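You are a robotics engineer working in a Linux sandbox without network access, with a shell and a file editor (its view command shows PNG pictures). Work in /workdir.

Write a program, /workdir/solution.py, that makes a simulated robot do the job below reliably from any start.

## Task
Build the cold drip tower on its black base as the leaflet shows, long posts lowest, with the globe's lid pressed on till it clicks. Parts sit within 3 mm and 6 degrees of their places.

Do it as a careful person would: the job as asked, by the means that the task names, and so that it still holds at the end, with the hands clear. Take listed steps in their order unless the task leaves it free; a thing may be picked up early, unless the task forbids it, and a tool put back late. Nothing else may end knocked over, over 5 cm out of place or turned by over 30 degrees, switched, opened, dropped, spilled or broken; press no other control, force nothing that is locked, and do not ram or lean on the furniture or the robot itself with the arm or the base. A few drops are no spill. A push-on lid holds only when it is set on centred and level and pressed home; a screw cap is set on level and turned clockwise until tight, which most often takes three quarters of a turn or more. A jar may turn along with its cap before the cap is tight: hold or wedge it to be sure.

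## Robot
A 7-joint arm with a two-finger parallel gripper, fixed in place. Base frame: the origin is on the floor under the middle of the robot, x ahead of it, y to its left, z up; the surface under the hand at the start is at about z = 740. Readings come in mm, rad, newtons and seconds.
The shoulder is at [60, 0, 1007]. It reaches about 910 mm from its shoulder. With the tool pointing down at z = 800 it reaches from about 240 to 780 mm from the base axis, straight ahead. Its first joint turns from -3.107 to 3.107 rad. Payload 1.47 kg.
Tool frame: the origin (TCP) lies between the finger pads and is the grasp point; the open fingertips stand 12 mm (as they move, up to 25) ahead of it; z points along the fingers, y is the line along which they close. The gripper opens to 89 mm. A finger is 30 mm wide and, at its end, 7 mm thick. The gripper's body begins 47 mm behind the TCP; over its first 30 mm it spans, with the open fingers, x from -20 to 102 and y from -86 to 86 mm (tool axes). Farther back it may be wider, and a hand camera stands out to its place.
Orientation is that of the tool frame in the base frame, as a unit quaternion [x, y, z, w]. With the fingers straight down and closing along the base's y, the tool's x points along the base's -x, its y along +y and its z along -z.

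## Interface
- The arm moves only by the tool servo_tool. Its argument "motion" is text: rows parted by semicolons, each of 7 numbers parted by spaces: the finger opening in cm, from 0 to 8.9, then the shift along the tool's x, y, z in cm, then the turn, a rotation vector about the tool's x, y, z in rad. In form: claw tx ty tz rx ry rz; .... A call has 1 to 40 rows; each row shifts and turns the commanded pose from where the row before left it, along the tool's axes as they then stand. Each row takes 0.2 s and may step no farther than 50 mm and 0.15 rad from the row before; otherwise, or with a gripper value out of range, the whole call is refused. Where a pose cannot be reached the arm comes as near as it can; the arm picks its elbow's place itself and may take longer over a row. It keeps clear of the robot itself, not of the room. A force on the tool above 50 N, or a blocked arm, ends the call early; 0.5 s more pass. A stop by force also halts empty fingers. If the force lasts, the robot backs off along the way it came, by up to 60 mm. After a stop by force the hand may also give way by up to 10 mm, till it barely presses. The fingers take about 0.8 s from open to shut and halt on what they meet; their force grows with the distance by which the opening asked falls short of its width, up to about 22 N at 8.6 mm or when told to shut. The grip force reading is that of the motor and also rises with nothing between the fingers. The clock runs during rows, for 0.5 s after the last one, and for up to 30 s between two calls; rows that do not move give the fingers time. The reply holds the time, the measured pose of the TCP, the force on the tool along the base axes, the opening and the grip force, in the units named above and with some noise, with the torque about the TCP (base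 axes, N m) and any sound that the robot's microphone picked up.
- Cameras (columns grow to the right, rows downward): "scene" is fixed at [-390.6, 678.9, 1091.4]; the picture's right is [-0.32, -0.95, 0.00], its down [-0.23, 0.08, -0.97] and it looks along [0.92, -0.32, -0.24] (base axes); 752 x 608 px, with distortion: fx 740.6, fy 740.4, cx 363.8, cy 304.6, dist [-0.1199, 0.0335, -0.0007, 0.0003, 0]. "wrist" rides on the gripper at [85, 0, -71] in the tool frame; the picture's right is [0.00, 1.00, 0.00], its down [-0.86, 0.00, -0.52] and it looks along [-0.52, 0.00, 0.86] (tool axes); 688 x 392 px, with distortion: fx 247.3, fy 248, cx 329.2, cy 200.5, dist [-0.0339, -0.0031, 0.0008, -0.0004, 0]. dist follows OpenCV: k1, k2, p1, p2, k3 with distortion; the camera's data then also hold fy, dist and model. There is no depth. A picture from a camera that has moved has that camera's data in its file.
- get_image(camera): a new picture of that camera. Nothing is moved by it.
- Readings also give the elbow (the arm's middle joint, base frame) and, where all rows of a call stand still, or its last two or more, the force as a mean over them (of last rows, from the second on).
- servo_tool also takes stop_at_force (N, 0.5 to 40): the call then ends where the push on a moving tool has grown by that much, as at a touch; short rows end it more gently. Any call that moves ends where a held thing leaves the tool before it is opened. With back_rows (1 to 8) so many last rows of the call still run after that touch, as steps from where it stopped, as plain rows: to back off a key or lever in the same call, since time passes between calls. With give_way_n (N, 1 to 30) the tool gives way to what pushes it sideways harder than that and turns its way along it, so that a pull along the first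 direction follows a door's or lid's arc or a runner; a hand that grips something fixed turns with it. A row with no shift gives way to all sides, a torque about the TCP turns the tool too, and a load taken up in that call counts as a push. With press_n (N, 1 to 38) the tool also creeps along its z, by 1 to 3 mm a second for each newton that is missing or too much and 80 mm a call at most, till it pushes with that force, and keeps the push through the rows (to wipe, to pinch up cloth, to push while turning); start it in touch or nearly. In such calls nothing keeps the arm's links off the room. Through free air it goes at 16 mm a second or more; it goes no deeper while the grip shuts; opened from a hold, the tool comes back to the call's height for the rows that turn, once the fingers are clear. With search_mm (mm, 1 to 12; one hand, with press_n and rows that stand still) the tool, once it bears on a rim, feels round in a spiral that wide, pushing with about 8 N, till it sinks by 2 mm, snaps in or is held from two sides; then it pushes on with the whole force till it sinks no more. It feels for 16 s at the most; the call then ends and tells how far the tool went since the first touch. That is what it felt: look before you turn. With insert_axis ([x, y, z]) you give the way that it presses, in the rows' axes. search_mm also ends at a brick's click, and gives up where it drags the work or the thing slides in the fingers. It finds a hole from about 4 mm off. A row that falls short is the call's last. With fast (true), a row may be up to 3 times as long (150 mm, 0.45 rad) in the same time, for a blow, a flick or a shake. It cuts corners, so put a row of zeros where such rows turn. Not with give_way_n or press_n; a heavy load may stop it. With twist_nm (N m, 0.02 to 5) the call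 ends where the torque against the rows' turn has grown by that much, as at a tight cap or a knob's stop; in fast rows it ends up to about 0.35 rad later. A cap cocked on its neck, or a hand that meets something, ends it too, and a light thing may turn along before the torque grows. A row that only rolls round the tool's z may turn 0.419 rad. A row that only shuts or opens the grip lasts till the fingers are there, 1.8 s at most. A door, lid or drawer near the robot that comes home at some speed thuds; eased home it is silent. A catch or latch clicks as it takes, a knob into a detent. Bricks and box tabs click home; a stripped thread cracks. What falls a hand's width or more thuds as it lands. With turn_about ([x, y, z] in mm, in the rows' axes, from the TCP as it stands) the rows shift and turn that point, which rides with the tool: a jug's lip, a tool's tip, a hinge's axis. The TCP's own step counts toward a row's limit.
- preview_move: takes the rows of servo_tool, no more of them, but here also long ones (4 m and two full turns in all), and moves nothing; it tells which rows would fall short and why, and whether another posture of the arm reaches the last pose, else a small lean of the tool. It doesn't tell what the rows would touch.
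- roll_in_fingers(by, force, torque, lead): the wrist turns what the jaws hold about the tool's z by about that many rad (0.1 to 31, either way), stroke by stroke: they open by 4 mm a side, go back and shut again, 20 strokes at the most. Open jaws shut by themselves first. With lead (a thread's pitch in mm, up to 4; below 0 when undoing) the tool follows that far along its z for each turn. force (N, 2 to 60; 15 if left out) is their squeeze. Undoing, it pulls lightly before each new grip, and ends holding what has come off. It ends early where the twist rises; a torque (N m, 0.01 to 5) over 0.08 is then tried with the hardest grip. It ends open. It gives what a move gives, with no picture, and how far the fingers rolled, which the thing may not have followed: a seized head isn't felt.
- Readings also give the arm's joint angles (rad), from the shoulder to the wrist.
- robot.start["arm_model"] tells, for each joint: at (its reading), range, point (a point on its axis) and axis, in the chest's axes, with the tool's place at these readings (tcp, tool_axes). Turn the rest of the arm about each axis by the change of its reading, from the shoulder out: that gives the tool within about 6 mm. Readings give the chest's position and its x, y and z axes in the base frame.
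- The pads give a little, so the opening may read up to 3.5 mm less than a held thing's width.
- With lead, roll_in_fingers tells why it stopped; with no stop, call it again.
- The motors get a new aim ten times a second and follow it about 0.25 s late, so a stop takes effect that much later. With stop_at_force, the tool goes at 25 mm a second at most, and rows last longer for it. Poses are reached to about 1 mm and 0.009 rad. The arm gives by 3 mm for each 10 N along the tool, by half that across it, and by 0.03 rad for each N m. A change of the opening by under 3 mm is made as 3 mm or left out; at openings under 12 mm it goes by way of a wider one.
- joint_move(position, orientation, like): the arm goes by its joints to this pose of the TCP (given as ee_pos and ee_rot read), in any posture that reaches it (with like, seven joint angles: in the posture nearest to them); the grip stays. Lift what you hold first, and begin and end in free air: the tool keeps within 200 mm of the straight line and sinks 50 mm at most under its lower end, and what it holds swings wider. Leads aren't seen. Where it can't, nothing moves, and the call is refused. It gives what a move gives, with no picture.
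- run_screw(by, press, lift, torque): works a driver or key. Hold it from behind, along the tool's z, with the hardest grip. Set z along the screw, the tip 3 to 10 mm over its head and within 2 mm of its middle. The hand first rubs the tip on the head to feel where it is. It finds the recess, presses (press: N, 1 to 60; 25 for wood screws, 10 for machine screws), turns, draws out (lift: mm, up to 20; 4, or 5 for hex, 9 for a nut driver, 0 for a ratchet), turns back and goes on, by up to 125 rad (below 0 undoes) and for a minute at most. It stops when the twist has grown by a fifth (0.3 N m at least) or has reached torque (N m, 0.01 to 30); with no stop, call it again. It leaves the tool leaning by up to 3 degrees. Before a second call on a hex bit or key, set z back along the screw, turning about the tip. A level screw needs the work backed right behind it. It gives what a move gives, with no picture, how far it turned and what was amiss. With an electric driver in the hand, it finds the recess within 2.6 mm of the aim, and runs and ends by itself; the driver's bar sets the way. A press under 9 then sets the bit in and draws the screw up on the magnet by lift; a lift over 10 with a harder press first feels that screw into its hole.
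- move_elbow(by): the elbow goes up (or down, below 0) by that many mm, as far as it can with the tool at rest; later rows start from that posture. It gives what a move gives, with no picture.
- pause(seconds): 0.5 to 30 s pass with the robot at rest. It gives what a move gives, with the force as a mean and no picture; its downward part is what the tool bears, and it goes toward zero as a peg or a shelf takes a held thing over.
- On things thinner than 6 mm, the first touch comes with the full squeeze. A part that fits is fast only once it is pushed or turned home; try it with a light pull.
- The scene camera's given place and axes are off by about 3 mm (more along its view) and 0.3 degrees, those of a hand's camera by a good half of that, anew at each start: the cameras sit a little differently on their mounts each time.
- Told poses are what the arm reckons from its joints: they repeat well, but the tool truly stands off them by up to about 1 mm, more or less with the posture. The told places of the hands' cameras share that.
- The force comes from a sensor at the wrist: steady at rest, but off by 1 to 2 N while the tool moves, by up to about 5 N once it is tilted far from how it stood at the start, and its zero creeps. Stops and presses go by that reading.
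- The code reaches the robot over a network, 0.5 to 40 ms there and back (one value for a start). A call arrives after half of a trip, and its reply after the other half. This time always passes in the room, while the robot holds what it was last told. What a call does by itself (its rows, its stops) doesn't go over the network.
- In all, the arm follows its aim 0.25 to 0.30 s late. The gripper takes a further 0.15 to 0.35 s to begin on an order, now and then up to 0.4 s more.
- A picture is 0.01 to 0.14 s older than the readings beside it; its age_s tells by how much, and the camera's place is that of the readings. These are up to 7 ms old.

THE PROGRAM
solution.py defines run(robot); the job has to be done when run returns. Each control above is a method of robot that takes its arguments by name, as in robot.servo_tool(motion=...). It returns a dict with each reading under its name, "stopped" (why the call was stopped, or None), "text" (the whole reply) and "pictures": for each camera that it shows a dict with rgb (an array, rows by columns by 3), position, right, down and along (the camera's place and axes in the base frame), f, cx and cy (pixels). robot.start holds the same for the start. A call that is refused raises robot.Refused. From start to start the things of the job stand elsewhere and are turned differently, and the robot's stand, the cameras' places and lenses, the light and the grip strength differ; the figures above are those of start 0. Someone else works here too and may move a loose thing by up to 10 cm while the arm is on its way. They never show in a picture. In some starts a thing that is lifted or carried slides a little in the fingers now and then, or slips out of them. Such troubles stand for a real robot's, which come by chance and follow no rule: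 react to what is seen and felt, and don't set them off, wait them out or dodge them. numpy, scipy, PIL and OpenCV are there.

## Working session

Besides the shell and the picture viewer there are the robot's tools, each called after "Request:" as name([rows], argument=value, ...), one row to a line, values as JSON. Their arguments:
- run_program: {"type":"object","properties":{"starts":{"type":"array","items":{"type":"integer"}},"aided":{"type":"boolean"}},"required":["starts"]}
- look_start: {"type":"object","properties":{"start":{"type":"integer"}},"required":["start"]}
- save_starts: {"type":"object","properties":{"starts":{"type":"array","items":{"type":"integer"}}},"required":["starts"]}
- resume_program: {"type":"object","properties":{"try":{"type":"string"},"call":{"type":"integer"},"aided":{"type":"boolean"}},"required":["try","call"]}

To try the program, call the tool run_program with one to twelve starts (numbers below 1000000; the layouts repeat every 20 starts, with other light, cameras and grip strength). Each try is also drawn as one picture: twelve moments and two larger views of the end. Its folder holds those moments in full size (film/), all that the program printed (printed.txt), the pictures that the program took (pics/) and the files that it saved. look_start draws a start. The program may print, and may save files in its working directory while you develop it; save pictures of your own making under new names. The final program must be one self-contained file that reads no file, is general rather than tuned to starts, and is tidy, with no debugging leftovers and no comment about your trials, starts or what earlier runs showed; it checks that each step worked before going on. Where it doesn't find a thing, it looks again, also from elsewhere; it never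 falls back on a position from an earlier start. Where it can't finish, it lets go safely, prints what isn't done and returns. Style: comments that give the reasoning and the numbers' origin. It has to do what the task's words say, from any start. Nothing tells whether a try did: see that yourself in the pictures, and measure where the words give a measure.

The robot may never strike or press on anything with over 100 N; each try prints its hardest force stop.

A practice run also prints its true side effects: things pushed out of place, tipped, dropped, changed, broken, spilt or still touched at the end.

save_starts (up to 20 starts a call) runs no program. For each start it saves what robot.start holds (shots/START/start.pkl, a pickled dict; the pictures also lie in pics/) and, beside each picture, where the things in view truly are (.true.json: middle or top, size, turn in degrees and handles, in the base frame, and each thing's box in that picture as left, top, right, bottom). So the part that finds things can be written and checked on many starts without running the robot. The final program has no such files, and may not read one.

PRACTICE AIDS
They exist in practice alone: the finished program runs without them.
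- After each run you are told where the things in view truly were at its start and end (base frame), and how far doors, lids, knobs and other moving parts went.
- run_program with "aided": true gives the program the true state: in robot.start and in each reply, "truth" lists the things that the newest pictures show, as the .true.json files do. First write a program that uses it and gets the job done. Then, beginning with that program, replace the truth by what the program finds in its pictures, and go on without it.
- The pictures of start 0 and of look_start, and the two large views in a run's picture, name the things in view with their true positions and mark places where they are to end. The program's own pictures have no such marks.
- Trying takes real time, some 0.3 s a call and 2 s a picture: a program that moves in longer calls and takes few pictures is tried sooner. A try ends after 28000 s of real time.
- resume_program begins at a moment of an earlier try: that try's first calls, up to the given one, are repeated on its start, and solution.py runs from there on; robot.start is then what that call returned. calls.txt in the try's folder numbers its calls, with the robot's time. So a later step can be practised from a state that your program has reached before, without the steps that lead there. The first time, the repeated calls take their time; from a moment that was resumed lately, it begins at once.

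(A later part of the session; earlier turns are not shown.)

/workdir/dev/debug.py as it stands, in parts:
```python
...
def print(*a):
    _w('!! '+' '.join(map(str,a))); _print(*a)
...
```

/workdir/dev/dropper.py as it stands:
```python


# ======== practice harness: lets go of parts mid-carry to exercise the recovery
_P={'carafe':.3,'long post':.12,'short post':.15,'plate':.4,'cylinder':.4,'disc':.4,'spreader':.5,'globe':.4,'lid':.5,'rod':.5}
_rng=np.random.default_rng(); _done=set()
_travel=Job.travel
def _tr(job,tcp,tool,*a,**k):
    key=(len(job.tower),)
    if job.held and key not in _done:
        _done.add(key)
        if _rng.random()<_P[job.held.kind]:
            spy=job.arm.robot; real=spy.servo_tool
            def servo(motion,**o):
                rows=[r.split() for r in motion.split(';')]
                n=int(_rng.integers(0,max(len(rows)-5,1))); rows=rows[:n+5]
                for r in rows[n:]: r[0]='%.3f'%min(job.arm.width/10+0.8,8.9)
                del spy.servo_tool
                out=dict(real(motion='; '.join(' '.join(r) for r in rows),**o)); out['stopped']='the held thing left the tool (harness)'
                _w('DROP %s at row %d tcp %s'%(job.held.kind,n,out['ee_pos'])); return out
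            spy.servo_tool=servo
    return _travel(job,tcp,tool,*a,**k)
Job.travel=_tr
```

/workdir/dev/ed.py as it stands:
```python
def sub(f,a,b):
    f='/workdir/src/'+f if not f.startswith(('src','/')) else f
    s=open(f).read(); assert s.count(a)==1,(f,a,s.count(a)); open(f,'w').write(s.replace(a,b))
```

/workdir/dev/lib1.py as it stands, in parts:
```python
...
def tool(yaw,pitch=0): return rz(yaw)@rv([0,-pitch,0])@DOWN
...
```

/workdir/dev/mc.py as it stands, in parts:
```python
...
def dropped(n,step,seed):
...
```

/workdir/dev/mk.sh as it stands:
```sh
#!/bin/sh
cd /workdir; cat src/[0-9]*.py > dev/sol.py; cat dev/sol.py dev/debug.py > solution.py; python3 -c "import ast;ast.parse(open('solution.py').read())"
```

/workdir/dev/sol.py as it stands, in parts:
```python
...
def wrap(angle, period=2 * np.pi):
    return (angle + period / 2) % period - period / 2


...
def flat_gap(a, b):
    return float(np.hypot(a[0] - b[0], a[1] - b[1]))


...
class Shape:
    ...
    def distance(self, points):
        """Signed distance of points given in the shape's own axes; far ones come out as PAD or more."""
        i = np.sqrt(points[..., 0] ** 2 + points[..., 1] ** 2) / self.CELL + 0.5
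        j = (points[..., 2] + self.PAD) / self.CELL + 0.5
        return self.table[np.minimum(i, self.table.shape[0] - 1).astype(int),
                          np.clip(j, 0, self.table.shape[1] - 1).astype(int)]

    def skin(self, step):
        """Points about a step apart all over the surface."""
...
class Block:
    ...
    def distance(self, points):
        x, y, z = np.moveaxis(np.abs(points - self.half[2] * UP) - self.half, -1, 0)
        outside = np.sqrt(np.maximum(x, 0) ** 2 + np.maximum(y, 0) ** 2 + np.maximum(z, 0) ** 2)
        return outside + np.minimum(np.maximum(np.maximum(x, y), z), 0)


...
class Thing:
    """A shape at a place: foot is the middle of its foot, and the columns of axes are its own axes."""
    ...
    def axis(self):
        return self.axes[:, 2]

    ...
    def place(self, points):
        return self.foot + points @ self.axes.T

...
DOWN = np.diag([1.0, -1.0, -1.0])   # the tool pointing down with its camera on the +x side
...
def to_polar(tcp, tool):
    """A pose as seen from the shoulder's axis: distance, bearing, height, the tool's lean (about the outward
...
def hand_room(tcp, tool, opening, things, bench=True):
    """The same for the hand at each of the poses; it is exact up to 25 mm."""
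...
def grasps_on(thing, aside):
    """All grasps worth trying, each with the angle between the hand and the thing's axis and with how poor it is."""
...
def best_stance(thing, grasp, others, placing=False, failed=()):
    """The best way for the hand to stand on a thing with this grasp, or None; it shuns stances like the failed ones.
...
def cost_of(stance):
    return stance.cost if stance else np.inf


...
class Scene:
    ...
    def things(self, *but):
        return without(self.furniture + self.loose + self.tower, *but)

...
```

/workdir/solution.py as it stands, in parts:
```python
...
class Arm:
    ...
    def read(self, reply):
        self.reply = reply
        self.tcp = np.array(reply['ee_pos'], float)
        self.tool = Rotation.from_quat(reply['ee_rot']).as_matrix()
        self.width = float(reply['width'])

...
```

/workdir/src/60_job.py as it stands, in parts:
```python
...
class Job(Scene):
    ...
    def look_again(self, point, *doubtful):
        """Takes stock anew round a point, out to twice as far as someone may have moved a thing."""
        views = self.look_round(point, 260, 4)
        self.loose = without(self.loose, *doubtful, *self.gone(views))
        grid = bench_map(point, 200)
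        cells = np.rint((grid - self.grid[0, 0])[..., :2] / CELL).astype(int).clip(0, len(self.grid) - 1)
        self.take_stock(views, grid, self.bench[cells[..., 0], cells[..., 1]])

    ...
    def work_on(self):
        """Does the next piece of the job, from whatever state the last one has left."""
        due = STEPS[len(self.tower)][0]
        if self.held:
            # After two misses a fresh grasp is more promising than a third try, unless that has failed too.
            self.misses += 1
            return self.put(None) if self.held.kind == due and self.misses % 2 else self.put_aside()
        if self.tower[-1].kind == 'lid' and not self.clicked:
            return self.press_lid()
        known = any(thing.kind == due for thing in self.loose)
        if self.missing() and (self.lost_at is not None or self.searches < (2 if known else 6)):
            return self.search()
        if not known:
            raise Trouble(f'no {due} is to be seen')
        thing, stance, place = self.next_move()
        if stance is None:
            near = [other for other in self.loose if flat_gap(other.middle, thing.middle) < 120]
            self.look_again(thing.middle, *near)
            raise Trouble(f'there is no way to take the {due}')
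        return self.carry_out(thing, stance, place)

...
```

```bash
cd /workdir/dev; python3 - <<'E'
from ed import sub
sub('60_job.py','''            near = [other for other in self.loose if flat_gap(other.middle, thing.middle) < 120]
            self.look_again(thing.middle, *near)
''','''            # It may lie otherwise than it seemed, or be something else that only looks like it.
            if self.setbacks % 3 == 2:
                self.loose.remove(thing)
            else:
                self.look_again(thing.middle, *[near for near in self.loose if flat_gap(near.middle, thing.middle) < 120])
''')
E
sleep 560; cat /tmp/mc_[01].txt | cut -c1-150
```

```text
0 14 0 rod 86 0 r 639 tower 242 False ['NO rod'] 3s
4 2 0 long post 90 10.5 r 559 tower 381 False ['0.4', 'NO long post'] 14s
4 14 0 rod 86 0 r 639 tower 118 False ['NO rod'] 4s
18 12 0 globe 20 0 r 702 tower 113 False ['NO globe'] 17s
18 14 0 rod 86 0 r 743 tower 286 False ['NO rod'] 4s
('carafe', np.int64(0), 0) 2 / 2 asides 0.0 worst [0.4, 0.7]
('carafe', np.int64(106), 0) 7 / 7 asides 1.9 worst [5.7, 5.8, 6.0, 6.0, 6.3]
('cylinder', np.int64(70), 0) 6 / 6 asides 0.3 worst [2.4, 2.4, 3.4, 4.1, 5.9]
('cylinder', np.int64(90), 0) 3 / 3 asides 1.0 worst [2.0, 2.2, 4.9]
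('disc', np.int64(0), 0) 6 / 6 asides 0.0 worst [3.0, 3.0, 3.1, 3.1, 4.1]
('disc', np.int64(119), 0) 3 / 3 asides 1.0 worst [5.7, 7.8, 8.7]
('globe', np.int64(20), 0) 5 / 6 asides 0.0 worst [0.4, 0.5, 0.6, 0.9, 1.1]
('globe', np.int64(59), 0) 3 / 3 asides 0.3 worst [1.9, 2.5, 6.6]
('long post', np.int64(90), 0) 24 / 24 asides 0.8 worst [5.8, 5.8, 5.9, 6.2, 7.2]
('long post', np.int64(90), 10.5) 2 / 3 asides 0.3 worst [0.4, 3.9, 4.7]
('rod', np.int64(86), 0) 6 / 9 asides 0.4 worst [5.0, 5.0, 5.1, 5.1, 5.8]
('short post', np.int64(90), 0) 24 / 24 asides 0.6 worst [5.7, 5.7, 6.0, 6.2, 6.3]
('short post', np.int64(90), 10.5) 3 / 3 asides 0.3 worst [4.7, 4.9, 5.1]
1 2 0 long post 90 0 r 437 tower 101 False ['0.5', 'NO long post'] 6s
5 9 0 short post 90 0 r 513 tower 353 False ['0.5', 'NO short post'] 8s
7 2 0 long post 90 10.5 r 729 tower 367 False ['0.9', 'NO long post'] 7s
7 14 0 rod 86 0 r 759 tower 134 False ['NO rod'] 3s
11 8 0 short post 90 0 r 499 tower 90 False ['0.6', '0.5', 'NO short post'] 10s
13 5 0 cylinder 70 0 r 717 tower 229 False ['NO cylinder'] 9s
13 6 0 disc 119 0 r 448 tower 130 False ['NO disc'] 16s
13 14 0 rod 86 0 r 647 tower 299 False ['NO rod'] 4s
19 2 0 long post 90 10.5 r 492 tower 367 False ['0.4', 'NO long post'] 12s
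19 6 0 disc 119 0 r 535 tower 172 False ['NO disc'] 15s
('carafe', np.int64(0), 0) 6 / 6 asides 0.0 worst [0.4, 0.5, 0.5, 0.5, 0.5]
('carafe', np.int64(106), 0) 3 / 3 asides 1.7 worst [5.7, 6.0, 7.3]
('cylinder', np.int64(70), 0) 5 / 6 asides 0.0 worst [2.2, 2.2, 2.3, 2.4, 4.4]
('cylinder', np.int64(90), 0) 3 / 3 asides 1.0 worst [2.1, 2.6, 2.9]
('disc', np.int64(0), 0) 6 / 6 asides 0.0 worst [3.2, 3.2, 3.3, 3.4, 4.2]
('disc', np.int64(119), 0) 1 / 3 asides 0.3 worst [0, 0, 11.0]
('globe', np.int64(59), 0) 9 / 9 asides 0.1 worst [2.4, 2.9, 3.2, 3.7, 4.1]
('long post', np.int64(90), 0) 18 / 19 asides 0.9 worst [5.6, 5.6, 6.1, 6.3, 6.9]
('long post', np.int64(90), 10.5) 6 / 8 asides 0.5 worst [4.1, 4.2, 4.3, 4.7, 4.9]
('rod', np.int64(86), 0) 7 / 9 asides 0.4 worst [5.0, 5.1, 5.1, 5.5, 6.2]
('short post', np.int64(90), 0) 22 / 24 asides 0.4 worst [5.0, 5.0, 5.8, 6.4, 7.4]
('short post', np.int64(90), 10.5) 3 / 3 asides 0.3 worst [3.7, 4.0, 4.4]
```

```bash
cd /workdir/dev; cat ../src/[0-9]*.py > sol.py; cat > t33.py <<'E'
from mc import *
for a in sys.argv[1:]:
    n,step=map(int,a.split(','))
    sc,y,tilt,lift=dropped(n,step,n*1000+step*10)
    others=sc.things(y); pts=y.place(y.shape.skin(4))
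    near=sorted((round(float(o.distance(pts).min())),o.kind) for o in others)[:3]
    def cnt(oth):
        c=[cost_of(best_stance(y,g,oth)) for g,a,p in grasps_on(y,True) if hand_room(g.tcp[None],g.tool[None],g.width+2,[Thing(y.kind,(0,0,0))],bench=False)>-.3]
        return int(np.isfinite(c).sum()),round(min(c),1)
    b=to_polar(y.middle,DOWN)
    print(a,y.kind,'r %.0f axis bearing %.0f'%(b[0],np.degrees(wrap(np.arctan2(y.axis[1],y.axis[0])-b[1]))),near,'picks',cnt(others),'alone',cnt([]),flush=True)
E
python3 t33.py 0,14 4,2 4,14 18,12 18,14 1,2 5,9 & python3 t33.py 7,2 7,14 11,8 13,5 13,6 13,14 19,2 19,6; wait
```

```text
0,14 rod r 639 axis bearing 112 [(6, 'rack'), (56, 'rod stand'), (80, 'base')] picks (0, inf) alone (23, np.float64(0.3))
7,2 long post r 729 axis bearing -46 [(0, 'post stand'), (0, 'post stand'), (0, 'post stand')] picks (0, inf) alone (36, np.float64(0.3))
7,14 rod r 759 axis bearing 133 [(6, 'base'), (30, 'rack'), (39, 'long post')] picks (0, inf) alone (13, np.float64(0.5))
11,8 short post r 499 axis bearing -27 [(2, 'base'), (21, 'long post'), (36, 'plate')] picks (0, inf) alone (39, np.float64(0.1))
4,2 long post r 559 axis bearing -120 [(0, 'post stand'), (0, 'post stand'), (0, 'post stand')] picks (0, inf) alone (69, np.float64(0.3))
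4,14 rod r 639 axis bearing -66 [(35, 'base'), (54, 'long post'), (54, 'rack')] picks (0, inf) alone (14, np.float64(0.3))
13,5 cylinder r 717 axis bearing -66 [(10, 'rack'), (14, 'lid'), (16, 'leaflet')] picks (0, inf) alone (37, np.float64(0.4))
13,6 disc r 448 axis bearing 88 [(32, 'base'), (52, 'rack'), (53, 'long post')] picks (0, inf) alone (4, np.float64(0.4))
13,14 rod r 647 axis bearing 83 [(17, 'rack'), (65, 'rod stand'), (80, 'base')] picks (0, inf) alone (18, np.float64(0.4))
19,2 long post r 492 axis bearing 161 [(0, 'post stand'), (0, 'post stand'), (0, 'post stand')] picks (0, inf) alone (63, np.float64(0.1))
19,6 disc r 535 axis bearing 22 [(13, 'rack'), (63, 'base'), (80, 'carafe')] picks (0, inf) alone (2, np.float64(0.1))
18,12 globe r 702 axis bearing -87 [(10, 'base'), (20, 'long post'), (26, 'plate')] picks (0, inf) alone (46, np.float64(0.3))
18,14 rod r 743 axis bearing 150 [(18, 'rack'), (41, 'rod stand'), (80, 'base')] picks (0, inf) alone (15, np.float64(0.2))
1,2 long post r 437 axis bearing 167 [(6, 'base'), (46, 'plate'), (55, 'carafe')] picks (6, np.float64(0.9)) alone (18, np.float64(0.1))
5,9 short post r 513 axis bearing -30 [(2, 'post stand'), (10, 'post stand'), (32, 'post stand')] picks (0, inf) alone (41, np.float64(0.1))
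```

```bash
cd /workdir/dev; (OMP_NUM_THREADS=1 timeout 570 python3 t2.py 0 1 2 3 4 5 6 7 8 9 2>&1 | cut -c1-200) > /tmp/a.txt & (OMP_NUM_THREADS=1 timeout 570 python3 t2.py 10 11 12 13 14 15 16 17 18 2>&1 | cut -c1-200) > /tmp/b.txt; wait; cat /tmp/a.txt /tmp/b.txt; awk 'length>120 {print FILENAME": "FNR}' ../src/*.py
```

```text
100 1.3 8.5 0.4 1 rack 1 [] rod 0.49 dis 0.54 car 0.62 cyl 0.61 glo 0.61
101 1.4 8.5 0.4 1 rack 1 [] rod 0.49 dis 0.59 glo 0.60 car 0.58 cyl 0.55
102 1.4 7.8 0.4 1 rack 1 [] rod 0.52 dis 0.67 car 0.70 glo 0.68 cyl 0.54
103 1.3 8.7 0.4 1 rack 1 ['globe e[ 3.73 -3.87  0.  ] tilt 60/59 yaw 0.0 s0.63', 'rod e[-0.03 -0.42  0.  ] tilt 0/1 yaw 0.0 s0.44'] rod 0.44 dis 0.63 glo 0.63 car 0.63 cyl 0.52
104 1.3 8.8 0.4 1 rack 1 ['cylinder e[0.3  0.75 0.  ] tilt 0/0 yaw 0.0 s0.42'] rod 0.48 dis 0.45 glo 0.67 car 0.65 cyl 0.42
105 1.3 7.5 0.4 1 rack 1 [] rod 0.47 dis 0.59 glo 0.70 car 0.69 cyl 0.55
106 1.2 5.4 0.4 1 rack 1 [] rod 0.54 dis 0.60 glo 0.72 car 0.64 cyl 0.56
107 1.2 7.5 0.4 1 rack 1 [] rod 0.46 dis 0.47 glo 0.60 car 0.58 cyl 0.55
108 1.2 7.4 0.4 1 rack 1 [] rod 0.53 dis 0.58 car 0.65 glo 0.63 cyl 0.55
109 1.2 7.3 0.4 1 rack 1 [] rod 0.53 dis 0.46 car 0.66 glo 0.63 cyl 0.53
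110 1.3 8.5 0.4 1 rack 1 [] rod 0.47 dis 0.57 glo 0.62 car 0.61 cyl 0.59
111 1.4 8.9 0.4 1 rack 1 [] rod 0.51 dis 0.57 car 0.69 glo 0.64 cyl 0.54
112 1.4 7.2 0.4 1 rack 1 ['MISSING drip spreader'] rod 0.50 dis 0.53 car 0.67 glo 0.58 cyl 0.54
113 1.3 8.3 0.5 1 rack 1 ['cylinder e[ 9.96 -4.44  0.  ] tilt 70/70 yaw 0.0 s0.54', 'rod e[1.48 0.41 0.  ] tilt 0/1 yaw 0.0 s0.43'] rod 0.43 dis 0.56 car 0.62 cyl 0.54 glo 0.54
114 1.5 7.8 0.5 1 rack 1 [] rod 0.52 dis 0.67 car 0.60 glo 0.60 cyl 0.55
115 1.5 8.2 0.4 1 rack 1 [] rod 0.49 dis 0.67 glo 0.69 car 0.66 cyl 0.63
116 1.3 6.6 0.4 1 rack 1 [] rod 0.46 dis 0.51 car 0.65 glo 0.64 cyl 0.55
118 1.3 6.7 0.4 1 rack 1 ['rod e[ 0.29 -2.52  0.  ] tilt 0/1 yaw 0.0 s0.44'] rod 0.44 dis 0.61 car 0.65 glo 0.62 cyl 0.53
119 1.2 6.7 0.4 1 rack 1 [] rod 0.47 dis 0.69 car 0.72 glo 0.68 cyl 0.55
../src/60_job.py: 473
../src/60_job.py: 506
```

```bash
cd /workdir/dev; python3 - <<'E'
from ed import sub
sub('60_job.py','''                self.look_again(thing.middle, *[near for near in self.loose if flat_gap(near.middle, thing.middle) < 120])
''','''                near = [other for other in self.loose if flat_gap(other.middle, thing.middle) < 120]
                self.look_again(thing.middle, *near)
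''')
sub('/workdir/dev/dropper.py',"_P={'carafe':.3,'long post':.12,'short post':.15,'plate':.4,'cylinder':.4,'disc':.4,'spreader':.5,'globe':.4,'lid':.5,'rod':.5}","_P={'carafe':.35,'long post':.2,'short post':.25,'plate':.25,'cylinder':.3,'disc':.4,'spreader':.2,'globe':.3,'lid':.2,'rod':.6}")
E
sh mk.sh; cat dropper.py >> ../solution.py; cd ..; python3 - <<'E'
import ast,builtins,sys
src=open('solution.py').read(); t=ast.parse(src)
# crude undefined-name check
names=set(dir(builtins))
for n in ast.walk(t):
    if isinstance(n,(ast.FunctionDef,ast.ClassDef)): names.add(n.name)
    elif isinstance(n,ast.arg): names.add(n.arg)
    elif isinstance(n,ast.Name) and isinstance(n.ctx,ast.Store): names.add(n.id)
    elif isinstance(n,ast.alias): names.add((n.asname or n.name).split('.')[0])
    elif isinstance(n,ast.ExceptHandler) and n.name: names.add(n.name)
print({n.id for n in ast.walk(t) if isinstance(n,ast.Name)}-names)
E
grep -n 'plan_move\|Stance(\|bare_spots\|places_aside' src/*.py | cut -c1-160
```

```text
set()
src/40_plan.py:191:            best = Stance(tcp[i], tool[i], grasp, opening, total[i])
src/40_plan.py:195:def plan_move(thing, goals, others, failed=(), aside=False):
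src/45_order.py:37:        return plan_move(thing, [(goal, 0)], others, self.failed)[0]
src/45_order.py:87:            laters = {place: later for place, later in self.places_aside(thing, upright)
src/45_order.py:90:                stance, place = plan_move(thing, list(laters.items()), self.things(thing), self.failed, aside=True)
src/45_order.py:97:    def places_aside(self, thing, upright):
src/45_order.py:111:            for spot in self.bare_spots(thing.span, others, 3):
src/45_order.py:124:                feet = self.bare_spots(thing.shape.radius, others, 5)
src/45_order.py:130:    def bare_spots(self, radius, others, most):
src/60_job.py:481:            for place, _ in self.places_aside(self.held, upright):
```

Request:
run_program(starts=[240,241,242,243,244,245,246,247,248,249,250,251], aided=true)

```text
start 240: the program ran to its end; ended at 1017 s after 511 calls; force stops 0; side effects: none; picture: runs/021_start240/film.png
truly, at the start (base frame, mm): tower base middle [493.0, 339.0, 754.0], turned 66.0 degrees; small carafe middle [784.0, 105.0, 777.0], turned -47.0 degrees; long post middle [114.0, 545.0, 809.0], turned -45.0 degrees; long post middle [156.0, 588.0, 809.0], turned -45.0 degrees; long post middle [199.0, 630.0, 809.0], turned -45.0 degrees; tower plate middle [223.0, 389.0, 746.0], turned 11.0 degrees; short post middle [156.0, 503.0, 791.0], turned -45.0 degrees; short post middle [199.0, 545.0, 791.0], turned -45.0 degrees; short post middle [241.0, 588.0, 791.0], turned -45.0 degrees; tower plate middle [381.0, 544.0, 746.0], turned -108.0 degrees; grounds cylinder middle [314.0, 227.0, 777.0], turned -146.0 degrees; filter disc middle [678.0, 7.0, 757.0], turned 58.0 degrees; drip spreader middle [716.0, 277.0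, 748.0], turned -22.0 degrees; water globe middle [672.0, 167.0, 788.0], turned -107.0 degrees; drip valve rod middle [711.0, 67.0, 794.0], turned -45.0 degrees; globe lid middle [572.0, 18.0, 749.0], turned 157.0 degrees
truly, at the end (base frame, mm): tower base middle [493.0, 339.0, 754.0], turned 66.0 degrees; small carafe middle [494.0, 339.0, 793.0], turned 9.0 degrees; long post middle [538.0, 371.0, 815.0], turned -89.0 degrees; long post middle [443.0, 361.0, 816.0], turned -78.0 degrees; long post middle [498.0, 283.0, 815.0], turned -86.0 degrees; tower plate middle [223.0, 389.0, 746.0], turned 11.0 degrees; short post middle [156.0, 503.0, 791.0], turned -45.0 degrees; short post middle [199.0, 545.0, 791.0], turned -45.0 degrees; short post middle [241.0, 588.0, 791.0], turned -45.0 degrees; tower plate middle [494.0, 339.0, 858.0], turned -175.0 degrees; grounds cylinder middle [494.0, 339.0, 873.0], turned -151.0 degrees; filter disc middle [635.0, 38.0, 754.0], turned -55.0 degrees; drip spreader middle [716.0, 277.0, 748.0], turned -22.0 degrees; water globe middle [668.0, 154.0, 783.0], turned -108.0 degrees; drip valve rod middle [711.0, 67.0, 794.0], turned -45.0 degrees; globe lid middle [572.0, 18.0, 749.0], turned 157.0 degrees
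Setback: the long post slid 24 mm in the fingers
Setback: the long post slipped out of the fingers while on the way
Setback: the long post did not go into its place
Setback: the long post did not go into its place
Setback: the long post was not where it had been seen
Setback: the long post slid 24 mm in the fingers
Setback: the plate slipped out of the fingers while on the way
Setback: the disc slipped out of the fingers while on the way
Setback: there is no way to take the disc
Setback: there is no way to take the disc
Setback: there is no way to take the disc
Setback: there is no way to take the disc
Setback: there is no way to take the disc
Setback: there is no way to take the disc
Setback: no disc is to be seen
Setback: no disc is to be seen
Not done. Not on the tower: disc, spreader, short post, short post, short post, plate, globe, lid, rod. The lid has not clicked.

start 241: the program ran to its end; ended at 1041 s after 488 calls; force stops 0; side effects: tower long1 was dropped, not set down; tower cup was dropped, not set down; tower carafe was dropped, not set down; tower flask was dropped, not set down; picture: runs/021_start241/film.png
truly, at the start (base frame, mm): tower base middle [381.0, 323.0, 754.0], turned -21.0 degrees; small carafe middle [645.0, 200.0, 777.0], turned 82.0 degrees; long post middle [78.0, 581.0, 809.0], turned -45.0 degrees; long post middle [121.0, 623.0, 809.0], turned -45.0 degrees; long post middle [163.0, 665.0, 809.0], turned -45.0 degrees; tower plate middle [168.0, 421.0, 746.0], turned 44.0 degrees; short post middle [121.0, 538.0, 791.0], turned -45.0 degrees; short post middle [163.0, 581.0, 791.0], turned -45.0 degrees; short post middle [206.0, 623.0, 791.0], turned -45.0 degrees; tower plate middle [383.0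, 657.0, 746.0], turned -25.0 degrees; grounds cylinder middle [555.0, 411.0, 777.0], turned 48.0 degrees; filter disc middle [539.0, 55.0, 757.0], turned 60.0 degrees; drip spreader middle [732.0, 128.0, 748.0], turned -49.0 degrees; water globe middle [580.0, 291.0, 801.0], turned -45.0 degrees; drip valve rod middle [675.0, 103.0, 794.0], turned -45.0 degrees; globe lid middle [478.0, 116.0, 749.0], turned 21.0 degrees
truly, at the end (base frame, mm): tower base middle [381.0, 323.0, 754.0], turned -21.0 degrees; small carafe middle [370.0, 330.0, 797.0], turned -36.0 degrees; long post middle [401.0, 375.0, 815.0], turned -84.0 degrees; long post middle [327.0, 315.0, 815.0], turned 165.0 degrees; long post middle [417.0, 281.0, 815.0], turned -86.0 degrees; tower plate middle [381.0, 324.0, 940.0], turned -21.0 degrees; short post middle [417.0, 281.0, 905.0], turned -26.0 degrees; short post middle [401.0, 376.0, 905.0], turned -76.0 degrees; short post middle [326.0, 315.0, 905.0], turned -96.0 degrees; tower plate middle [381.0, 324.0, 858.0], turned -141.0 degrees; grounds cylinder middle [381.0, 324.0, 873.0], turned 57.0 degrees; filter disc middle [382.0, 325.0, 884.0], turned 129.0 degrees; drip spreader middle [381.0, 325.0, 912.0], turned 10.0 degrees; water globe middle [381.0, 323.0, 973.0], turned 59.0 degrees; drip valve rod middle [381.0, 324.0, 1000.0], turned -5.0 degrees; globe lid middle [381.0, 323.0, 1023.0], turned 51.0 degrees
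Setback: the carafe slipped out of the fingers while on the way
Setback: the hand met something at the carafe
Setback: the long post slipped out of the fingers while on the way
Setback: while lining it up: the arm fell short
Setback: while on the way: the arm fell short
Setback: the long post was not where it had been seen
Setback: the cylinder slipped out of the fingers while on the way
Setback: the globe slipped out of the fingers while on the way
The tower is built.

start 242: the program ran to its end; ended at 1269 s after 629 calls; force stops 0; side effects: tower short1 was dropped, not set down; tower short2 was dropped, not set down; tower long2 was dropped, not set down; tower short plate was dropped, not set down; picture: runs/021_start242/film.png
truly, at the start (base frame, mm): tower base middle [492.0, 409.0, 754.0], turned -57.0 degrees; small carafe middle [805.0, 229.0, 777.0], turned -110.0 degrees; long post middle [149.0, 581.0, 809.0], turned -45.0 degrees; long post middle [192.0, 623.0, 809.0], turned -45.0 degrees; long post middle [234.0, 665.0, 809.0], turned -45.0 degrees; tower plate middle [268.0, 332.0, 746.0], turned 150.0 degrees; short post middle [192.0, 538.0, 791.0], turned -45.0 degrees; short post middle [234.0, 581.0, 791.0], turned -45.0 degrees; short post middle [276.0, 623.0, 791.0], turned -45.0 degrees; tower plate middle [420.0, 625.0, 746.0], turned -39.0 degrees; grounds cylinder middle [572.0, 23.0, 777.0], turned 97.0 degrees; filter disc middle [395.0, 234.0, 757.0], turned -120.0 degrees; drip spreader middle [710.0, 37.0, 748.0], turned 88.0 degrees; water globe middle [658.0, 160.0, 788.0], turned 97.0 degrees; drip valve rod middle [746.0, 103.0, 794.0], turned -45.0 degrees; globe lid middle [496.0, 110.0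, 749.0], turned -124.0 degrees
truly, at the end (base frame, mm): tower base middle [492.0, 409.0, 754.0], turned -57.0 degrees; small carafe middle [492.0, 408.0, 793.0], turned -47.0 degrees; long post middle [443.0, 434.0, 815.0], turned -168.0 degrees; long post middle [538.0, 438.0, 815.0], turned -122.0 degrees; long post middle [495.0, 354.0, 815.0], turned -138.0 degrees; tower plate middle [492.0, 409.0, 940.0], turned -177.0 degrees; short post middle [495.0, 354.0, 905.0], turned -52.0 degrees; short post middle [539.0, 439.0, 905.0], turned 3.0 degrees; short post middle [443.0, 434.0, 905.0], turned -36.0 degrees; tower plate middle [492.0, 409.0, 858.0], turned -177.0 degrees; grounds cylinder middle [491.0, 410.0, 873.0], turned 149.0 degrees; filter disc middle [492.0, 410.0, 884.0], turned -145.0 degrees; drip spreader middle [491.0, 409.0, 912.0], turned 141.0 degrees; water globe middle [492.0, 410.0, 973.0], turned 130.0 degrees; drip valve rod middle [712.0, 418.0, 746.0], turned -90.0 degrees; globe lid middle [492.0, 409.0, 1024.0], turned -154.0 degrees
Setback: the long post slipped out of the fingers while on the way
Setback: the long post slipped out of the fingers while on the way
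Setback: while on the way: stopped in row 3: the arm was blocked (forearm on the robot's body); the commanded pose is now the measured one
Setback: the plate slipped out of the fingers while on the way
Setback: the fingers shut to 0 mm at the disc
Setback: the disc slipped out of the fingers while on the way
Setback: the short post slipped out of the fingers while on the way
Setback: the short post slipped out of the fingers while on the way
Setback: the lid slipped out of the fingers while on the way
Setback: the rod slipped out of the fingers while on the way
Setback: no rod is to be seen
Setback: no rod is to be seen
Setback: no rod is to be seen
Setback: no rod is to be seen
Setback: no rod is to be seen
Setback: no rod is to be seen
Setback: no rod is to be seen
Setback: no rod is to be seen
Not done. Not on the tower: rod.

start 243: the program ran to its end; ended at 948 s after 445 calls; force stops 0; side effects: tower short0 on the floor; picture: runs/021_start243/film.png
truly, at the start (base frame, mm): tower base middle [408.0, 207.0, 754.0], turned -170.0 degrees; small carafe middle [792.0, 85.0, 777.0], turned 23.0 degrees; long post middle [149.0, 510.0, 809.0], turned -45.0 degrees; long post middle [192.0, 552.0, 809.0], turned -45.0 degrees; long post middle [234.0, 595.0, 809.0], turned -45.0 degrees; tower plate middle [291.0, 398.0, 746.0], turned 32.0 degrees; short post middle [192.0, 467.0, 791.0], turned -45.0 degrees; short post middle [234.0, 510.0, 791.0], turned -45.0 degrees; short post middle [276.0, 552.0, 791.0], turned -45.0 degrees; tower plate middle [482.0, 471.0, 746.0], turned 54.0 degrees; grounds cylinder middle [557.0, 295.0, 777.0], turned -103.0 degrees; filter disc middle [500.0, 74.0, 757.0], turned -117.0 degrees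; drip spreader middle [588.0, -53.0, 748.0], turned 85.0 degrees; water globe middle [655.0, 54.0, 778.0], turned -31.0 degrees; drip valve rod middle [746.0, 32.0, 794.0], turned -45.0 degrees; globe lid middle [768.0, -24.0, 749.0], turned -120.0 degrees
truly, at the end (base frame, mm): tower base middle [408.0, 207.0, 754.0], turned -170.0 degrees; small carafe middle [407.0, 207.0, 793.0], turned 2.0 degrees; long post middle [450.0, 242.0, 816.0], turned -96.0 degrees; long post middle [356.0, 226.0, 815.0], turned -105.0 degrees; long post middle [418.0, 153.0, 815.0], turned -95.0 degrees; tower plate middle [292.0, 398.0, 746.0], turned 32.0 degrees; short post middle [226.0, 450.0, 749.0], turned -46.0 degrees; short post middle [450.0, 243.0, 905.0], turned -85.0 degrees; tower plate middle [408.0, 207.0, 858.0], turned -110.0 degrees; grounds cylinder middle [408.0, 208.0, 873.0], turned -47.0 degrees; filter disc middle [409.0, 209.0, 885.0], turned 44.0 degrees; drip spreader middle [409.0, 208.0, 912.0], turned 122.0 degrees; water globe middle [672.0, 70.0, 778.0], turned -79.0 degrees; drip valve rod middle [746.0, 32.0, 794.0], turned -45.0 degrees; globe lid middle [768.0, -24.0, 749.0], turned -120.0 degrees
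Setback: the carafe did not go into its place
Setback: the plate slipped out of the fingers while on the way
Setback: the cylinder was not where it had been seen
Setback: the disc slipped out of the fingers while on the way
Setback: the short post slipped out of the fingers while on the way
Setback: the short post slipped out of the fingers while on the way
Setback: there is no way to take the short post
Setback: there is no way to take the short post
Setback: there is no way to take the short post
Setback: there is no way to take the short post
Setback: there is no way to take the short post
Setback: there is no way to take the short post
Setback: there is no way to take the short post
Setback: there is no way to take the short post
Setback: there is no way to take the short post
Not done. Not on the tower: short post, short post, plate, globe, lid, rod. The lid has not clicked.

start 244: the program ran to its end; ended at 637 s after 277 calls; force stops 0; side effects: none; picture: runs/021_start244/film.png
truly, at the start (base frame, mm): tower base middle [534.0, 232.0, 754.0], turned -60.0 degrees; small carafe middle [823.0, -110.0, 777.0], turned 65.0 degrees; long post middle [184.0, 475.0, 809.0], turned -45.0 degrees; long post middle [227.0, 517.0, 809.0], turned -45.0 degrees; long post middle [269.0, 559.0, 809.0], turned -45.0 degrees; tower plate middle [362.0, 338.0, 746.0], turned -47.0 degrees; short post middle [227.0, 432.0, 791.0], turned -45.0 degrees; short post middle [269.0, 475.0, 791.0], turned -45.0 degrees; short post middle [312.0, 517.0, 791.0], turned -45.0 degrees; tower plate middle [511.0, 553.0, 746.0], turned 7.0 degrees; grounds cylinder middle [623.0, 121.0, 783.0], turned -45.0 degrees; filter disc middle [864.0, 5.0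, 757.0], turned 174.0 degrees; drip spreader middle [457.0, 107.0, 748.0], turned -138.0 degrees; water globe middle [607.0, 405.0, 788.0], turned -76.0 degrees; drip valve rod middle [782.0, -3.0, 794.0], turned -45.0 degrees; globe lid middle [530.0, 19.0, 749.0], turned 156.0 degrees
truly, at the end (base frame, mm): tower base middle [534.0, 232.0, 754.0], turned -60.0 degrees; small carafe middle [535.0, 232.0, 793.0], turned 44.0 degrees; long post middle [582.0, 259.0, 815.0], turned -94.0 degrees; long post middle [486.0, 259.0, 815.0], turned -66.0 degrees; long post middle [534.0, 176.0, 815.0], turned -105.0 degrees; tower plate middle [362.0, 338.0, 746.0], turned -47.0 degrees; short post middle [227.0, 432.0, 791.0], turned -45.0 degrees; short post middle [269.0, 475.0, 791.0], turned -45.0 degrees; short post middle [312.0, 517.0, 791.0], turned -45.0 degrees; tower plate middle [534.0, 231.0, 858.0], turned -60.0 degrees; grounds cylinder middle [535.0, 231.0, 873.0], turned -5.0 degrees; filter disc middle [632.0, 245.0, 754.0], turned -177.0 degrees; drip spreader middle [457.0, 107.0, 748.0], turned -138.0 degrees; water globe middle [607.0, 405.0, 788.0], turned -76.0 degrees; drip valve rod middle [782.0, -3.0, 794.0], turned -45.0 degrees; globe lid middle [530.0, 19.0, 749.0], turned 156.0 degrees
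Setback: the disc slipped out of the fingers while on the way
Setback: the disc was not where it had been seen
Setback: there is no way to take the disc
Setback: there is no way to take the disc
Setback: the fingers shut to 0 mm at the disc
Setback: the fingers shut to 0 mm at the disc
Setback: there is no way to take the disc
Setback: there is no way to take the disc
Setback: the fingers shut to 0 mm at the disc
Not done. Not on the tower: disc, spreader, short post, short post, short post, plate, globe, lid, rod. The lid has not clicked.

start 245: the program ran to its end; ended at 865 s after 436 calls; force stops 0; side effects: none; picture: runs/021_start245/film.png
truly, at the start (base frame, mm): tower base middle [565.0, 12.0, 754.0], turned 18.0 degrees; small carafe middle [425.0, -195.0, 777.0], turned -15.0 degrees; long post middle [416.0, 455.0, 809.0], turned -90.0 degrees; long post middle [476.0, 455.0, 809.0], turned -90.0 degrees; long post middle [536.0, 455.0, 809.0], turned -90.0 degrees; tower plate middle [433.0, 224.0, 746.0], turned -75.0 degrees; short post middle [416.0, 395.0, 791.0], turned -90.0 degrees; short post middle [476.0, 395.0, 791.0], turned -90.0 degrees; short post middle [536.0, 395.0, 791.0], turned -90.0 degrees; tower plate middle [667.0, 252.0, 746.0], turned -39.0 degrees; grounds cylinder middle [386.0, -297.0, 777.0], turned 41.0 degrees; filter disc middle [415.0, -44.0, 757.0], turned 44.0 degrees; drip spreader middle [605.0, -396.0, 748.0], turned -35.0 degrees; water globe middle [550.0, 209.0, 788.0], turned -119.0 degrees; drip valve rod middle [500.0, -305.0, 794.0], turned -90.0 degrees; globe lid middle [367.0, 40.0, 749.0], turned 174.0 degrees
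truly, at the end (base frame, mm): tower base middle [565.0, 12.0, 754.0], turned 18.0 degrees; small carafe middle [566.0, 12.0, 793.0], turned 13.0 degrees; long post middle [549.0, 64.0, 815.0], turned -132.0 degrees; long post middle [529.0, -29.0, 815.0], turned -162.0 degrees; long post middle [620.0, 1.0, 815.0], turned -132.0 degrees; tower plate middle [566.0, 12.0, 940.0], turned -102.0 degrees; short post middle [620.0, 1.0, 905.0], turned -142.0 degrees; short post middle [549.0, 64.0, 905.0], turned 178.0 degrees; short post middle [529.0, -29.0, 905.0], turned -55.0 degrees; tower plate middle [566.0, 13.0, 858.0], turned -102.0 degrees; grounds cylinder middle [566.0, 12.0, 873.0], turned 84.0 degrees; filter disc middle [567.0, 12.0, 884.0], turned 102.0 degrees; drip spreader middle [566.0, 12.0, 912.0], turned -17.0 degrees; water globe middle [565.0, 12.0, 973.0], turned -141.0 degrees; drip valve rod middle [565.0, 12.0, 1000.0], turned -59.0 degrees; globe lid middle [565.0, 12.0, 1023.0], turned -179.0 degrees
Setback: the plate slipped out of the fingers while on the way
Setback: the plate slipped out of the fingers while on the way
Setback: the cylinder slipped out of the fingers while lifting it
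Setback: the short post slipped out of the fingers while on the way
Setback: the lid slipped out of the fingers while on the way
The tower is built.

start 246: the program ran to its end; ended at 985 s after 511 calls; force stops 0; side effects: none; picture: runs/021_start246/film.png
truly, at the start (base frame, mm): tower base middle [526.0, -2.0, 754.0], turned -94.0 degrees; small carafe middle [589.0, -257.0, 777.0], turned 106.0 degrees; long post middle [466.0, 405.0, 809.0], turned -90.0 degrees; long post middle [526.0, 405.0, 809.0], turned -90.0 degrees; long post middle [586.0, 405.0, 809.0], turned -90.0 degrees; tower plate middle [456.0, 218.0, 746.0], turned -72.0 degrees; short post middle [466.0, 345.0, 791.0], turned -90.0 degrees; short post middle [526.0, 345.0, 791.0], turned -90.0 degrees; short post middle [586.0, 345.0, 791.0], turned -90.0 degrees; tower plate middle [725.0, 179.0, 746.0], turned -17.0 degrees; grounds cylinder middle [665.0, -49.0, 777.0], turned -94.0 degrees; filter disc middle [481.0, -336.0, 757.0], turned -127.0 degrees; drip spreader middle [650.0, -434.0, 748.0], turned 100.0 degrees; water globe middle [349.0, -165.0, 788.0], turned -37.0 degrees; drip valve rod middle [550.0, -355.0, 794.0], turned -90.0 degrees; globe lid middle [376.0, -16.0, 749.0], turned 27.0 degrees
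truly, at the end (base frame, mm): tower base middle [526.0, -2.0, 754.0], turned -94.0 degrees; small carafe middle [526.0, -2.0, 793.0], turned 132.0 degrees; long post middle [581.0, -6.0, 816.0], turned -131.0 degrees; long post middle [502.0, 47.0, 816.0], turned -125.0 degrees; long post middle [495.0, -47.0, 816.0], turned -144.0 degrees; tower plate middle [523.0, -20.0, 925.0], turned -43.0 degrees; short post middle [420.0, -71.0, 749.0], turned 124.0 degrees; short post middle [505.0, 39.0, 906.0], turned 180.0 degrees; short post middle [409.0, -176.0, 749.0], turned -129.0 degrees; tower plate middle [526.0, -2.0, 858.0], turned -95.0 degrees; grounds cylinder middle [525.0, -3.0, 873.0], turned -98.0 degrees; filter disc middle [525.0, -3.0, 885.0], turned -91.0 degrees; drip spreader middle [525.0, -2.0, 912.0], turned 113.0 degrees; water globe middle [301.0, -189.0, 778.0], turned -16.0 degrees; drip valve rod middle [550.0, -355.0, 794.0], turned -90.0 degrees; globe lid middle [376.0, -16.0, 749.0], turned 27.0 degrees
Setback: the short post slipped out of the fingers while on the way
Setback: the plate slipped out of the fingers while on the way
Setback: the short post is not in its seat
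Setback: the short post slipped out of the fingers while on the way
Setback: while on the way: the arm fell short
Setback: the short post did not go into its place
Setback: there was nothing under the short post where it was to stand
Setback: the plate is not in its seat
Setback: while backing off: the arm fell short
Setback: the hand met something at the plate
Not done. Not on the tower: plate, globe, lid, rod. The lid has not clicked.

start 247: the program ran to its end; ended at 1368 s after 697 calls; force stops 0; side effects: none; picture: runs/021_start247/film.png
truly, at the start (base frame, mm): tower base middle [553.0, 434.0, 754.0], turned -6.0 degrees; small carafe middle [665.0, 192.0, 777.0], turned 22.0 degrees; long post middle [184.0, 616.0, 809.0], turned -45.0 degrees; long post middle [227.0, 658.0, 809.0], turned -45.0 degrees; long post middle [269.0, 701.0, 809.0], turned -45.0 degrees; tower plate middle [260.0, 451.0, 746.0], turned -43.0 degrees; short post middle [227.0, 574.0, 791.0], turned -45.0 degrees; short post middle [269.0, 616.0, 791.0], turned -45.0 degrees; short post middle [312.0, 658.0, 791.0], turned -45.0 degrees; tower plate middle [401.0, 601.0, 746.0], turned 41.0 degrees; grounds cylinder middle [372.0, 370.0, 777.0], turned -137.0 degrees; filter disc middle [824.0, 180.0, 757.0], turned 95.0 degrees; drip spreader middle [510.0, 186.0, 748.0], turned 84.0 degrees; water globe middle [687.0, 326.0, 801.0], turned -45.0 degrees; drip valve rod middle [781.0, 138.0, 794.0], turned -45.0 degrees; globe lid middle [581.0, 107.0, 749.0], turned -73.0 degrees
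truly, at the end (base frame, mm): tower base middle [553.0, 434.0, 754.0], turned -6.0 degrees; small carafe middle [554.0, 434.0, 793.0], turned 36.0 degrees; long post middle [560.0, 497.0, 816.0], turned -77.0 degrees; long post middle [503.0, 408.0, 816.0], turned -49.0 degrees; long post middle [598.0, 401.0, 816.0], turned -48.0 degrees; tower plate middle [558.0, 451.0, 871.0], turned -3.0 degrees; short post middle [521.0, 619.0, 749.0], turned 63.0 degrees; short post middle [561.0, 518.0, 904.0], turned -55.0 degrees; short post middle [692.0, 656.0, 749.0], turned 159.0 degrees; tower plate middle [504.0, 288.0, 764.0], turned 22.0 degrees; grounds cylinder middle [559.0, 455.0, 885.0], turned 179.0 degrees; filter disc middle [559.0, 458.0, 896.0], turned -150.0 degrees; drip spreader middle [380.0, 437.0, 748.0], turned 91.0 degrees; water globe middle [687.0, 326.0, 801.0], turned -45.0 degrees; drip valve rod middle [781.0, 138.0, 794.0], turned -45.0 degrees; globe lid middle [581.0, 107.0, 749.0], turned -73.0 degrees
Setback: the disc slipped out of the fingers while on the way
Setback: the plate slipped out of the fingers while on the way
Setback: the long post is not in its seat
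Setback: the cylinder did not go into its place
Setback: the cylinder did not go into its place
Setback: the disc slipped out of the fingers while on the way
Setback: the short post slipped out of the fingers while on the way
Setback: there is no way to take the plate
Setback: the plate slipped out of the fingers while on the way
Setback: the short post is not in its seat
Setback: the short post is not in its seat
Setback: the short post is not in its seat
Setback: the spreader is not in its seat
Setback: the disc is not in its seat
Setback: the cylinder is not in its seat
Setback: while on the way: the arm fell short
Not done. Not on the tower: cylinder, disc, spreader, short post, short post, short post, plate, globe, lid, rod. The lid has not clicked.

start 248: the program ran to its end; ended at 652 s after 334 calls; force stops 0; side effects: none; picture: runs/021_start248/film.png
truly, at the start (base frame, mm): tower base middle [358.0, 355.0, 754.0], turned -42.0 degrees; small carafe middle [479.0, 55.0, 777.0], turned -87.0 degrees; long post middle [43.0, 616.0, 809.0], turned -45.0 degrees; long post middle [85.0, 658.0, 809.0], turned -45.0 degrees; long post middle [128.0, 701.0, 809.0], turned -45.0 degrees; tower plate middle [140.0, 422.0, 746.0], turned -6.0 degrees; short post middle [85.0, 573.0, 791.0], turned -45.0 degrees; short post middle [128.0, 616.0, 791.0], turned -45.0 degrees; short post middle [170.0, 658.0, 791.0], turned -45.0 degrees; tower plate middle [297.0, 583.0, 746.0], turned 153.0 degrees; grounds cylinder middle [555.0, 154.0, 777.0], turned 151.0 degrees; filter disc middle [419.0, 223.0, 757.0], turned 124.0 degrees; drip spreader middle [589.0, 1.0, 748.0], turned -76.0 degrees; water globe middle [658.0, 265.0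, 788.0], turned -157.0 degrees; drip valve rod middle [640.0, 138.0, 794.0], turned -45.0 degrees; globe lid middle [503.0, 516.0, 749.0], turned -57.0 degrees
truly, at the end (base frame, mm): tower base middle [358.0, 355.0, 754.0], turned -42.0 degrees; small carafe middle [357.0, 355.0, 793.0], turned -58.0 degrees; long post middle [395.0, 397.0, 815.0], turned -86.0 degrees; long post middle [304.0, 366.0, 815.0], turned -76.0 degrees; long post middle [376.0, 302.0, 815.0], turned 73.0 degrees; tower plate middle [359.0, 355.0, 940.0], turned -42.0 degrees; short post middle [376.0, 302.0, 905.0], turned -46.0 degrees; short post middle [395.0, 397.0, 905.0], turned -76.0 degrees; short post middle [304.0, 366.0, 905.0], turned -116.0 degrees; tower plate middle [358.0, 355.0, 858.0], turned 79.0 degrees; grounds cylinder middle [358.0, 355.0, 873.0], turned -180.0 degrees; filter disc middle [358.0, 356.0, 884.0], turned 65.0 degrees; drip spreader middle [357.0, 355.0, 912.0], turned -7.0 degrees; water globe middle [358.0, 355.0, 973.0], turned -128.0 degrees; drip valve rod middle [358.0, 355.0, 1000.0], turned -7.0 degrees; globe lid middle [358.0, 355.0, 1023.0], turned -109.0 degrees
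Setback: the long post slipped out of the fingers while on the way
Setback: the disc slipped out of the fingers while on the way
The tower is built.

start 249: the program ran to its end; ended at 1010 s after 513 calls; force stops 0; side effects: none; picture: runs/021_start249/film.png
truly, at the start (base frame, mm): tower base middle [489.0, 403.0, 754.0], turned -45.0 degrees; small carafe middle [490.0, 131.0, 777.0], turned -79.0 degrees; long post middle [78.0, 581.0, 809.0], turned -45.0 degrees; long post middle [121.0, 623.0, 809.0], turned -45.0 degrees; long post middle [163.0, 665.0, 809.0], turned -45.0 degrees; tower plate middle [305.0, 284.0, 746.0], turned -152.0 degrees; short post middle [121.0, 538.0, 791.0], turned -45.0 degrees; short post middle [163.0, 581.0, 791.0], turned -45.0 degrees; short post middle [206.0, 623.0, 791.0], turned -45.0 degrees; tower plate middle [356.0, 553.0, 746.0], turned -138.0 degrees; grounds cylinder middle [669.0, 178.0, 777.0], turned 147.0 degrees; filter disc middle [759.0, 121.0, 757.0], turned -178.0 degrees; drip spreader middle [358.0, 137.0, 748.0], turned -32.0 degrees; water globe middle [580.0, 291.0, 801.0], turned -45.0 degrees; drip valve rod middle [675.0, 103.0, 794.0], turned -45.0 degrees; globe lid middle [516.0, 9.0, 749.0], turned -120.0 degrees
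truly, at the end (base frame, mm): tower base middle [489.0, 403.0, 754.0], turned -45.0 degrees; small carafe middle [489.0, 402.0, 793.0], turned -54.0 degrees; long post middle [528.0, 442.0, 815.0], turned -90.0 degrees; long post middle [436.0, 417.0, 815.0], turned -70.0 degrees; long post middle [504.0, 350.0, 815.0], turned -99.0 degrees; tower plate middle [490.0, 403.0, 940.0], turned -165.0 degrees; short post middle [436.0, 418.0, 905.0], turned 105.0 degrees; short post middle [528.0, 443.0, 905.0], turned -80.0 degrees; short post middle [504.0, 350.0, 905.0], turned -40.0 degrees; tower plate middle [489.0, 403.0, 858.0], turned -165.0 degrees; grounds cylinder middle [490.0, 403.0, 873.0], turned -42.0 degrees; filter disc middle [490.0, 404.0, 884.0], turned -119.0 degrees; drip spreader middle [489.0, 403.0, 912.0], turned -7.0 degrees; water globe middle [490.0, 404.0, 973.0], turned -148.0 degrees; drip valve rod middle [490.0, 405.0, 1000.0], turned -125.0 degrees; globe lid middle [490.0, 404.0, 1023.0], turned -135.0 degrees
Setback: the plate was not where it had been seen
Setback: the cylinder slipped out of the fingers while on the way
Setback: the short post slipped out of the fingers while on the way
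Setback: the short post did not go into its place
Setback: the plate slipped out of the fingers while on the way
Setback: the globe slipped out of the fingers while on the way
Setback: the rod slipped out of the fingers while on the way
Setback: the fingers shut to 0 mm at the rod
The tower is built.

start 250: the program ran to its end; ended at 670 s after 381 calls; force stops 0; side effects: none; picture: runs/021_start250/film.png
truly, at the start (base frame, mm): tower base middle [453.0, 398.0, 754.0], turned -29.0 degrees; small carafe middle [683.0, 212.0, 777.0], turned 59.0 degrees; long post middle [78.0, 581.0, 809.0], turned -45.0 degrees; long post middle [121.0, 623.0, 809.0], turned -45.0 degrees; long post middle [163.0, 665.0, 809.0], turned -45.0 degrees; tower plate middle [151.0, 417.0, 746.0], turned -49.0 degrees; short post middle [121.0, 538.0, 791.0], turned -45.0 degrees; short post middle [163.0, 581.0, 791.0], turned -45.0 degrees; short post middle [206.0, 623.0, 791.0], turned -45.0 degrees; tower plate middle [287.0, 548.0, 746.0], turned 131.0 degrees; grounds cylinder middle [330.0, 271.0, 777.0], turned 141.0 degrees; filter disc middle [478.0, 52.0, 757.0], turned -64.0 degrees; drip spreader middle [535.0, 123.0, 748.0], turned -150.0 degrees; water globe middle [580.0, 291.0, 801.0], turned -45.0 degrees; drip valve rod middle [675.0, 103.0, 794.0], turned -45.0 degrees; globe lid middle [276.0, 338.0, 749.0], turned 22.0 degrees
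truly, at the end (base frame, mm): tower base middle [453.0, 398.0, 754.0], turned -29.0 degrees; small carafe middle [453.0, 399.0, 793.0], turned 79.0 degrees; long post middle [480.0, 446.0, 815.0], turned -84.0 degrees; long post middle [398.0, 397.0, 815.0], turned -84.0 degrees; long post middle [481.0, 350.0, 815.0], turned -74.0 degrees; tower plate middle [454.0, 398.0, 940.0], turned -150.0 degrees; short post middle [481.0, 446.0, 905.0], turned -74.0 degrees; short post middle [398.0, 398.0, 905.0], turned -104.0 degrees; short post middle [482.0, 350.0, 905.0], turned -24.0 degrees; tower plate middle [453.0, 398.0, 858.0], turned 90.0 degrees; grounds cylinder middle [453.0, 397.0, 873.0], turned 131.0 degrees; filter disc middle [454.0, 398.0, 884.0], turned -34.0 degrees; drip spreader middle [453.0, 397.0, 912.0], turned -79.0 degrees; water globe middle [454.0, 398.0, 973.0], turned -22.0 degrees; drip valve rod middle [453.0, 397.0, 1001.0], turned -15.0 degrees; globe lid middle [454.0, 398.0, 1024.0], turned 2.0 degrees
Setback: the plate did not go into its place
Setback: the cylinder slipped out of the fingers while on the way
Setback: the globe slipped out of the fingers while on the way
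The tower is built.

start 251: the program ran to its end; ended at 587 s after 293 calls; force stops 0; side effects: none; picture: runs/021_start251/film.png
truly, at the start (base frame, mm): tower base middle [376.0, 337.0, 754.0], turned 9.0 degrees; small carafe middle [585.0, 159.0, 777.0], turned 145.0 degrees; long post middle [114.0, 616.0, 809.0], turned -45.0 degrees; long post middle [156.0, 658.0, 809.0], turned -45.0 degrees; long post middle [199.0, 701.0, 809.0], turned -45.0 degrees; tower plate middle [215.0, 475.0, 746.0], turned -37.0 degrees; short post middle [156.0, 573.0, 791.0], turned -45.0 degrees; short post middle [199.0, 616.0, 791.0], turned -45.0 degrees; short post middle [241.0, 658.0, 791.0], turned -45.0 degrees; tower plate middle [494.0, 570.0, 746.0], turned 133.0 degrees; grounds cylinder middle [715.0, 261.0, 777.0], turned -17.0 degrees; filter disc middle [590.0, 388.0, 757.0], turned 5.0 degrees; drip spreader middle [715.0, 14.0, 748.0], turned -168.0 degrees; water globe middle [484.0, 505.0, 800.0], turned 86.0 degrees; drip valve rod middle [711.0, 138.0, 794.0], turned -45.0 degrees; globe lid middle [413.0, 150.0, 749.0], turned 145.0 degrees
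truly, at the end (base frame, mm): tower base middle [376.0, 337.0, 754.0], turned 9.0 degrees; small carafe middle [375.0, 336.0, 793.0], turned 169.0 degrees; long post middle [368.0, 391.0, 816.0], turned -77.0 degrees; long post middle [333.0, 302.0, 815.0], turned -57.0 degrees; long post middle [427.0, 317.0, 815.0], turned -115.0 degrees; tower plate middle [214.0, 475.0, 746.0], turned -38.0 degrees; short post middle [156.0, 573.0, 791.0], turned -45.0 degrees; short post middle [199.0, 616.0, 791.0], turned -45.0 degrees; short post middle [241.0, 658.0, 791.0], turned -45.0 degrees; tower plate middle [376.0, 337.0, 858.0], turned 9.0 degrees; grounds cylinder middle [376.0, 337.0, 873.0], turned -163.0 degrees; filter disc middle [505.0, 427.0, 754.0], turned 174.0 degrees; drip spreader middle [715.0, 14.0, 748.0], turned -168.0 degrees; water globe middle [616.0, 327.0, 801.0], turned 58.0 degrees; drip valve rod middle [711.0, 138.0, 794.0], turned -45.0 degrees; globe lid middle [413.0, 150.0, 749.0], turned 145.0 degrees
Setback: the plate slipped out of the fingers while on the way
Setback: the cylinder was not where it had been seen
Setback: the cylinder slipped out of the fingers while on the way
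Setback: the disc slipped out of the fingers while on the way
Setback: there is no way to take the disc
Setback: while on the way: the arm fell short
Setback: while on the way: the arm fell short
Setback: while on the way: the arm fell short
Setback: while on the way: the arm fell short
Setback: while on the way: the arm fell short
Setback: while on the way: the arm fell short
Setback: while on the way: the arm fell short
Not done. Not on the tower: disc, spreader, short post, short post, short post, plate, globe, lid, rod. The lid has not clicked.
```

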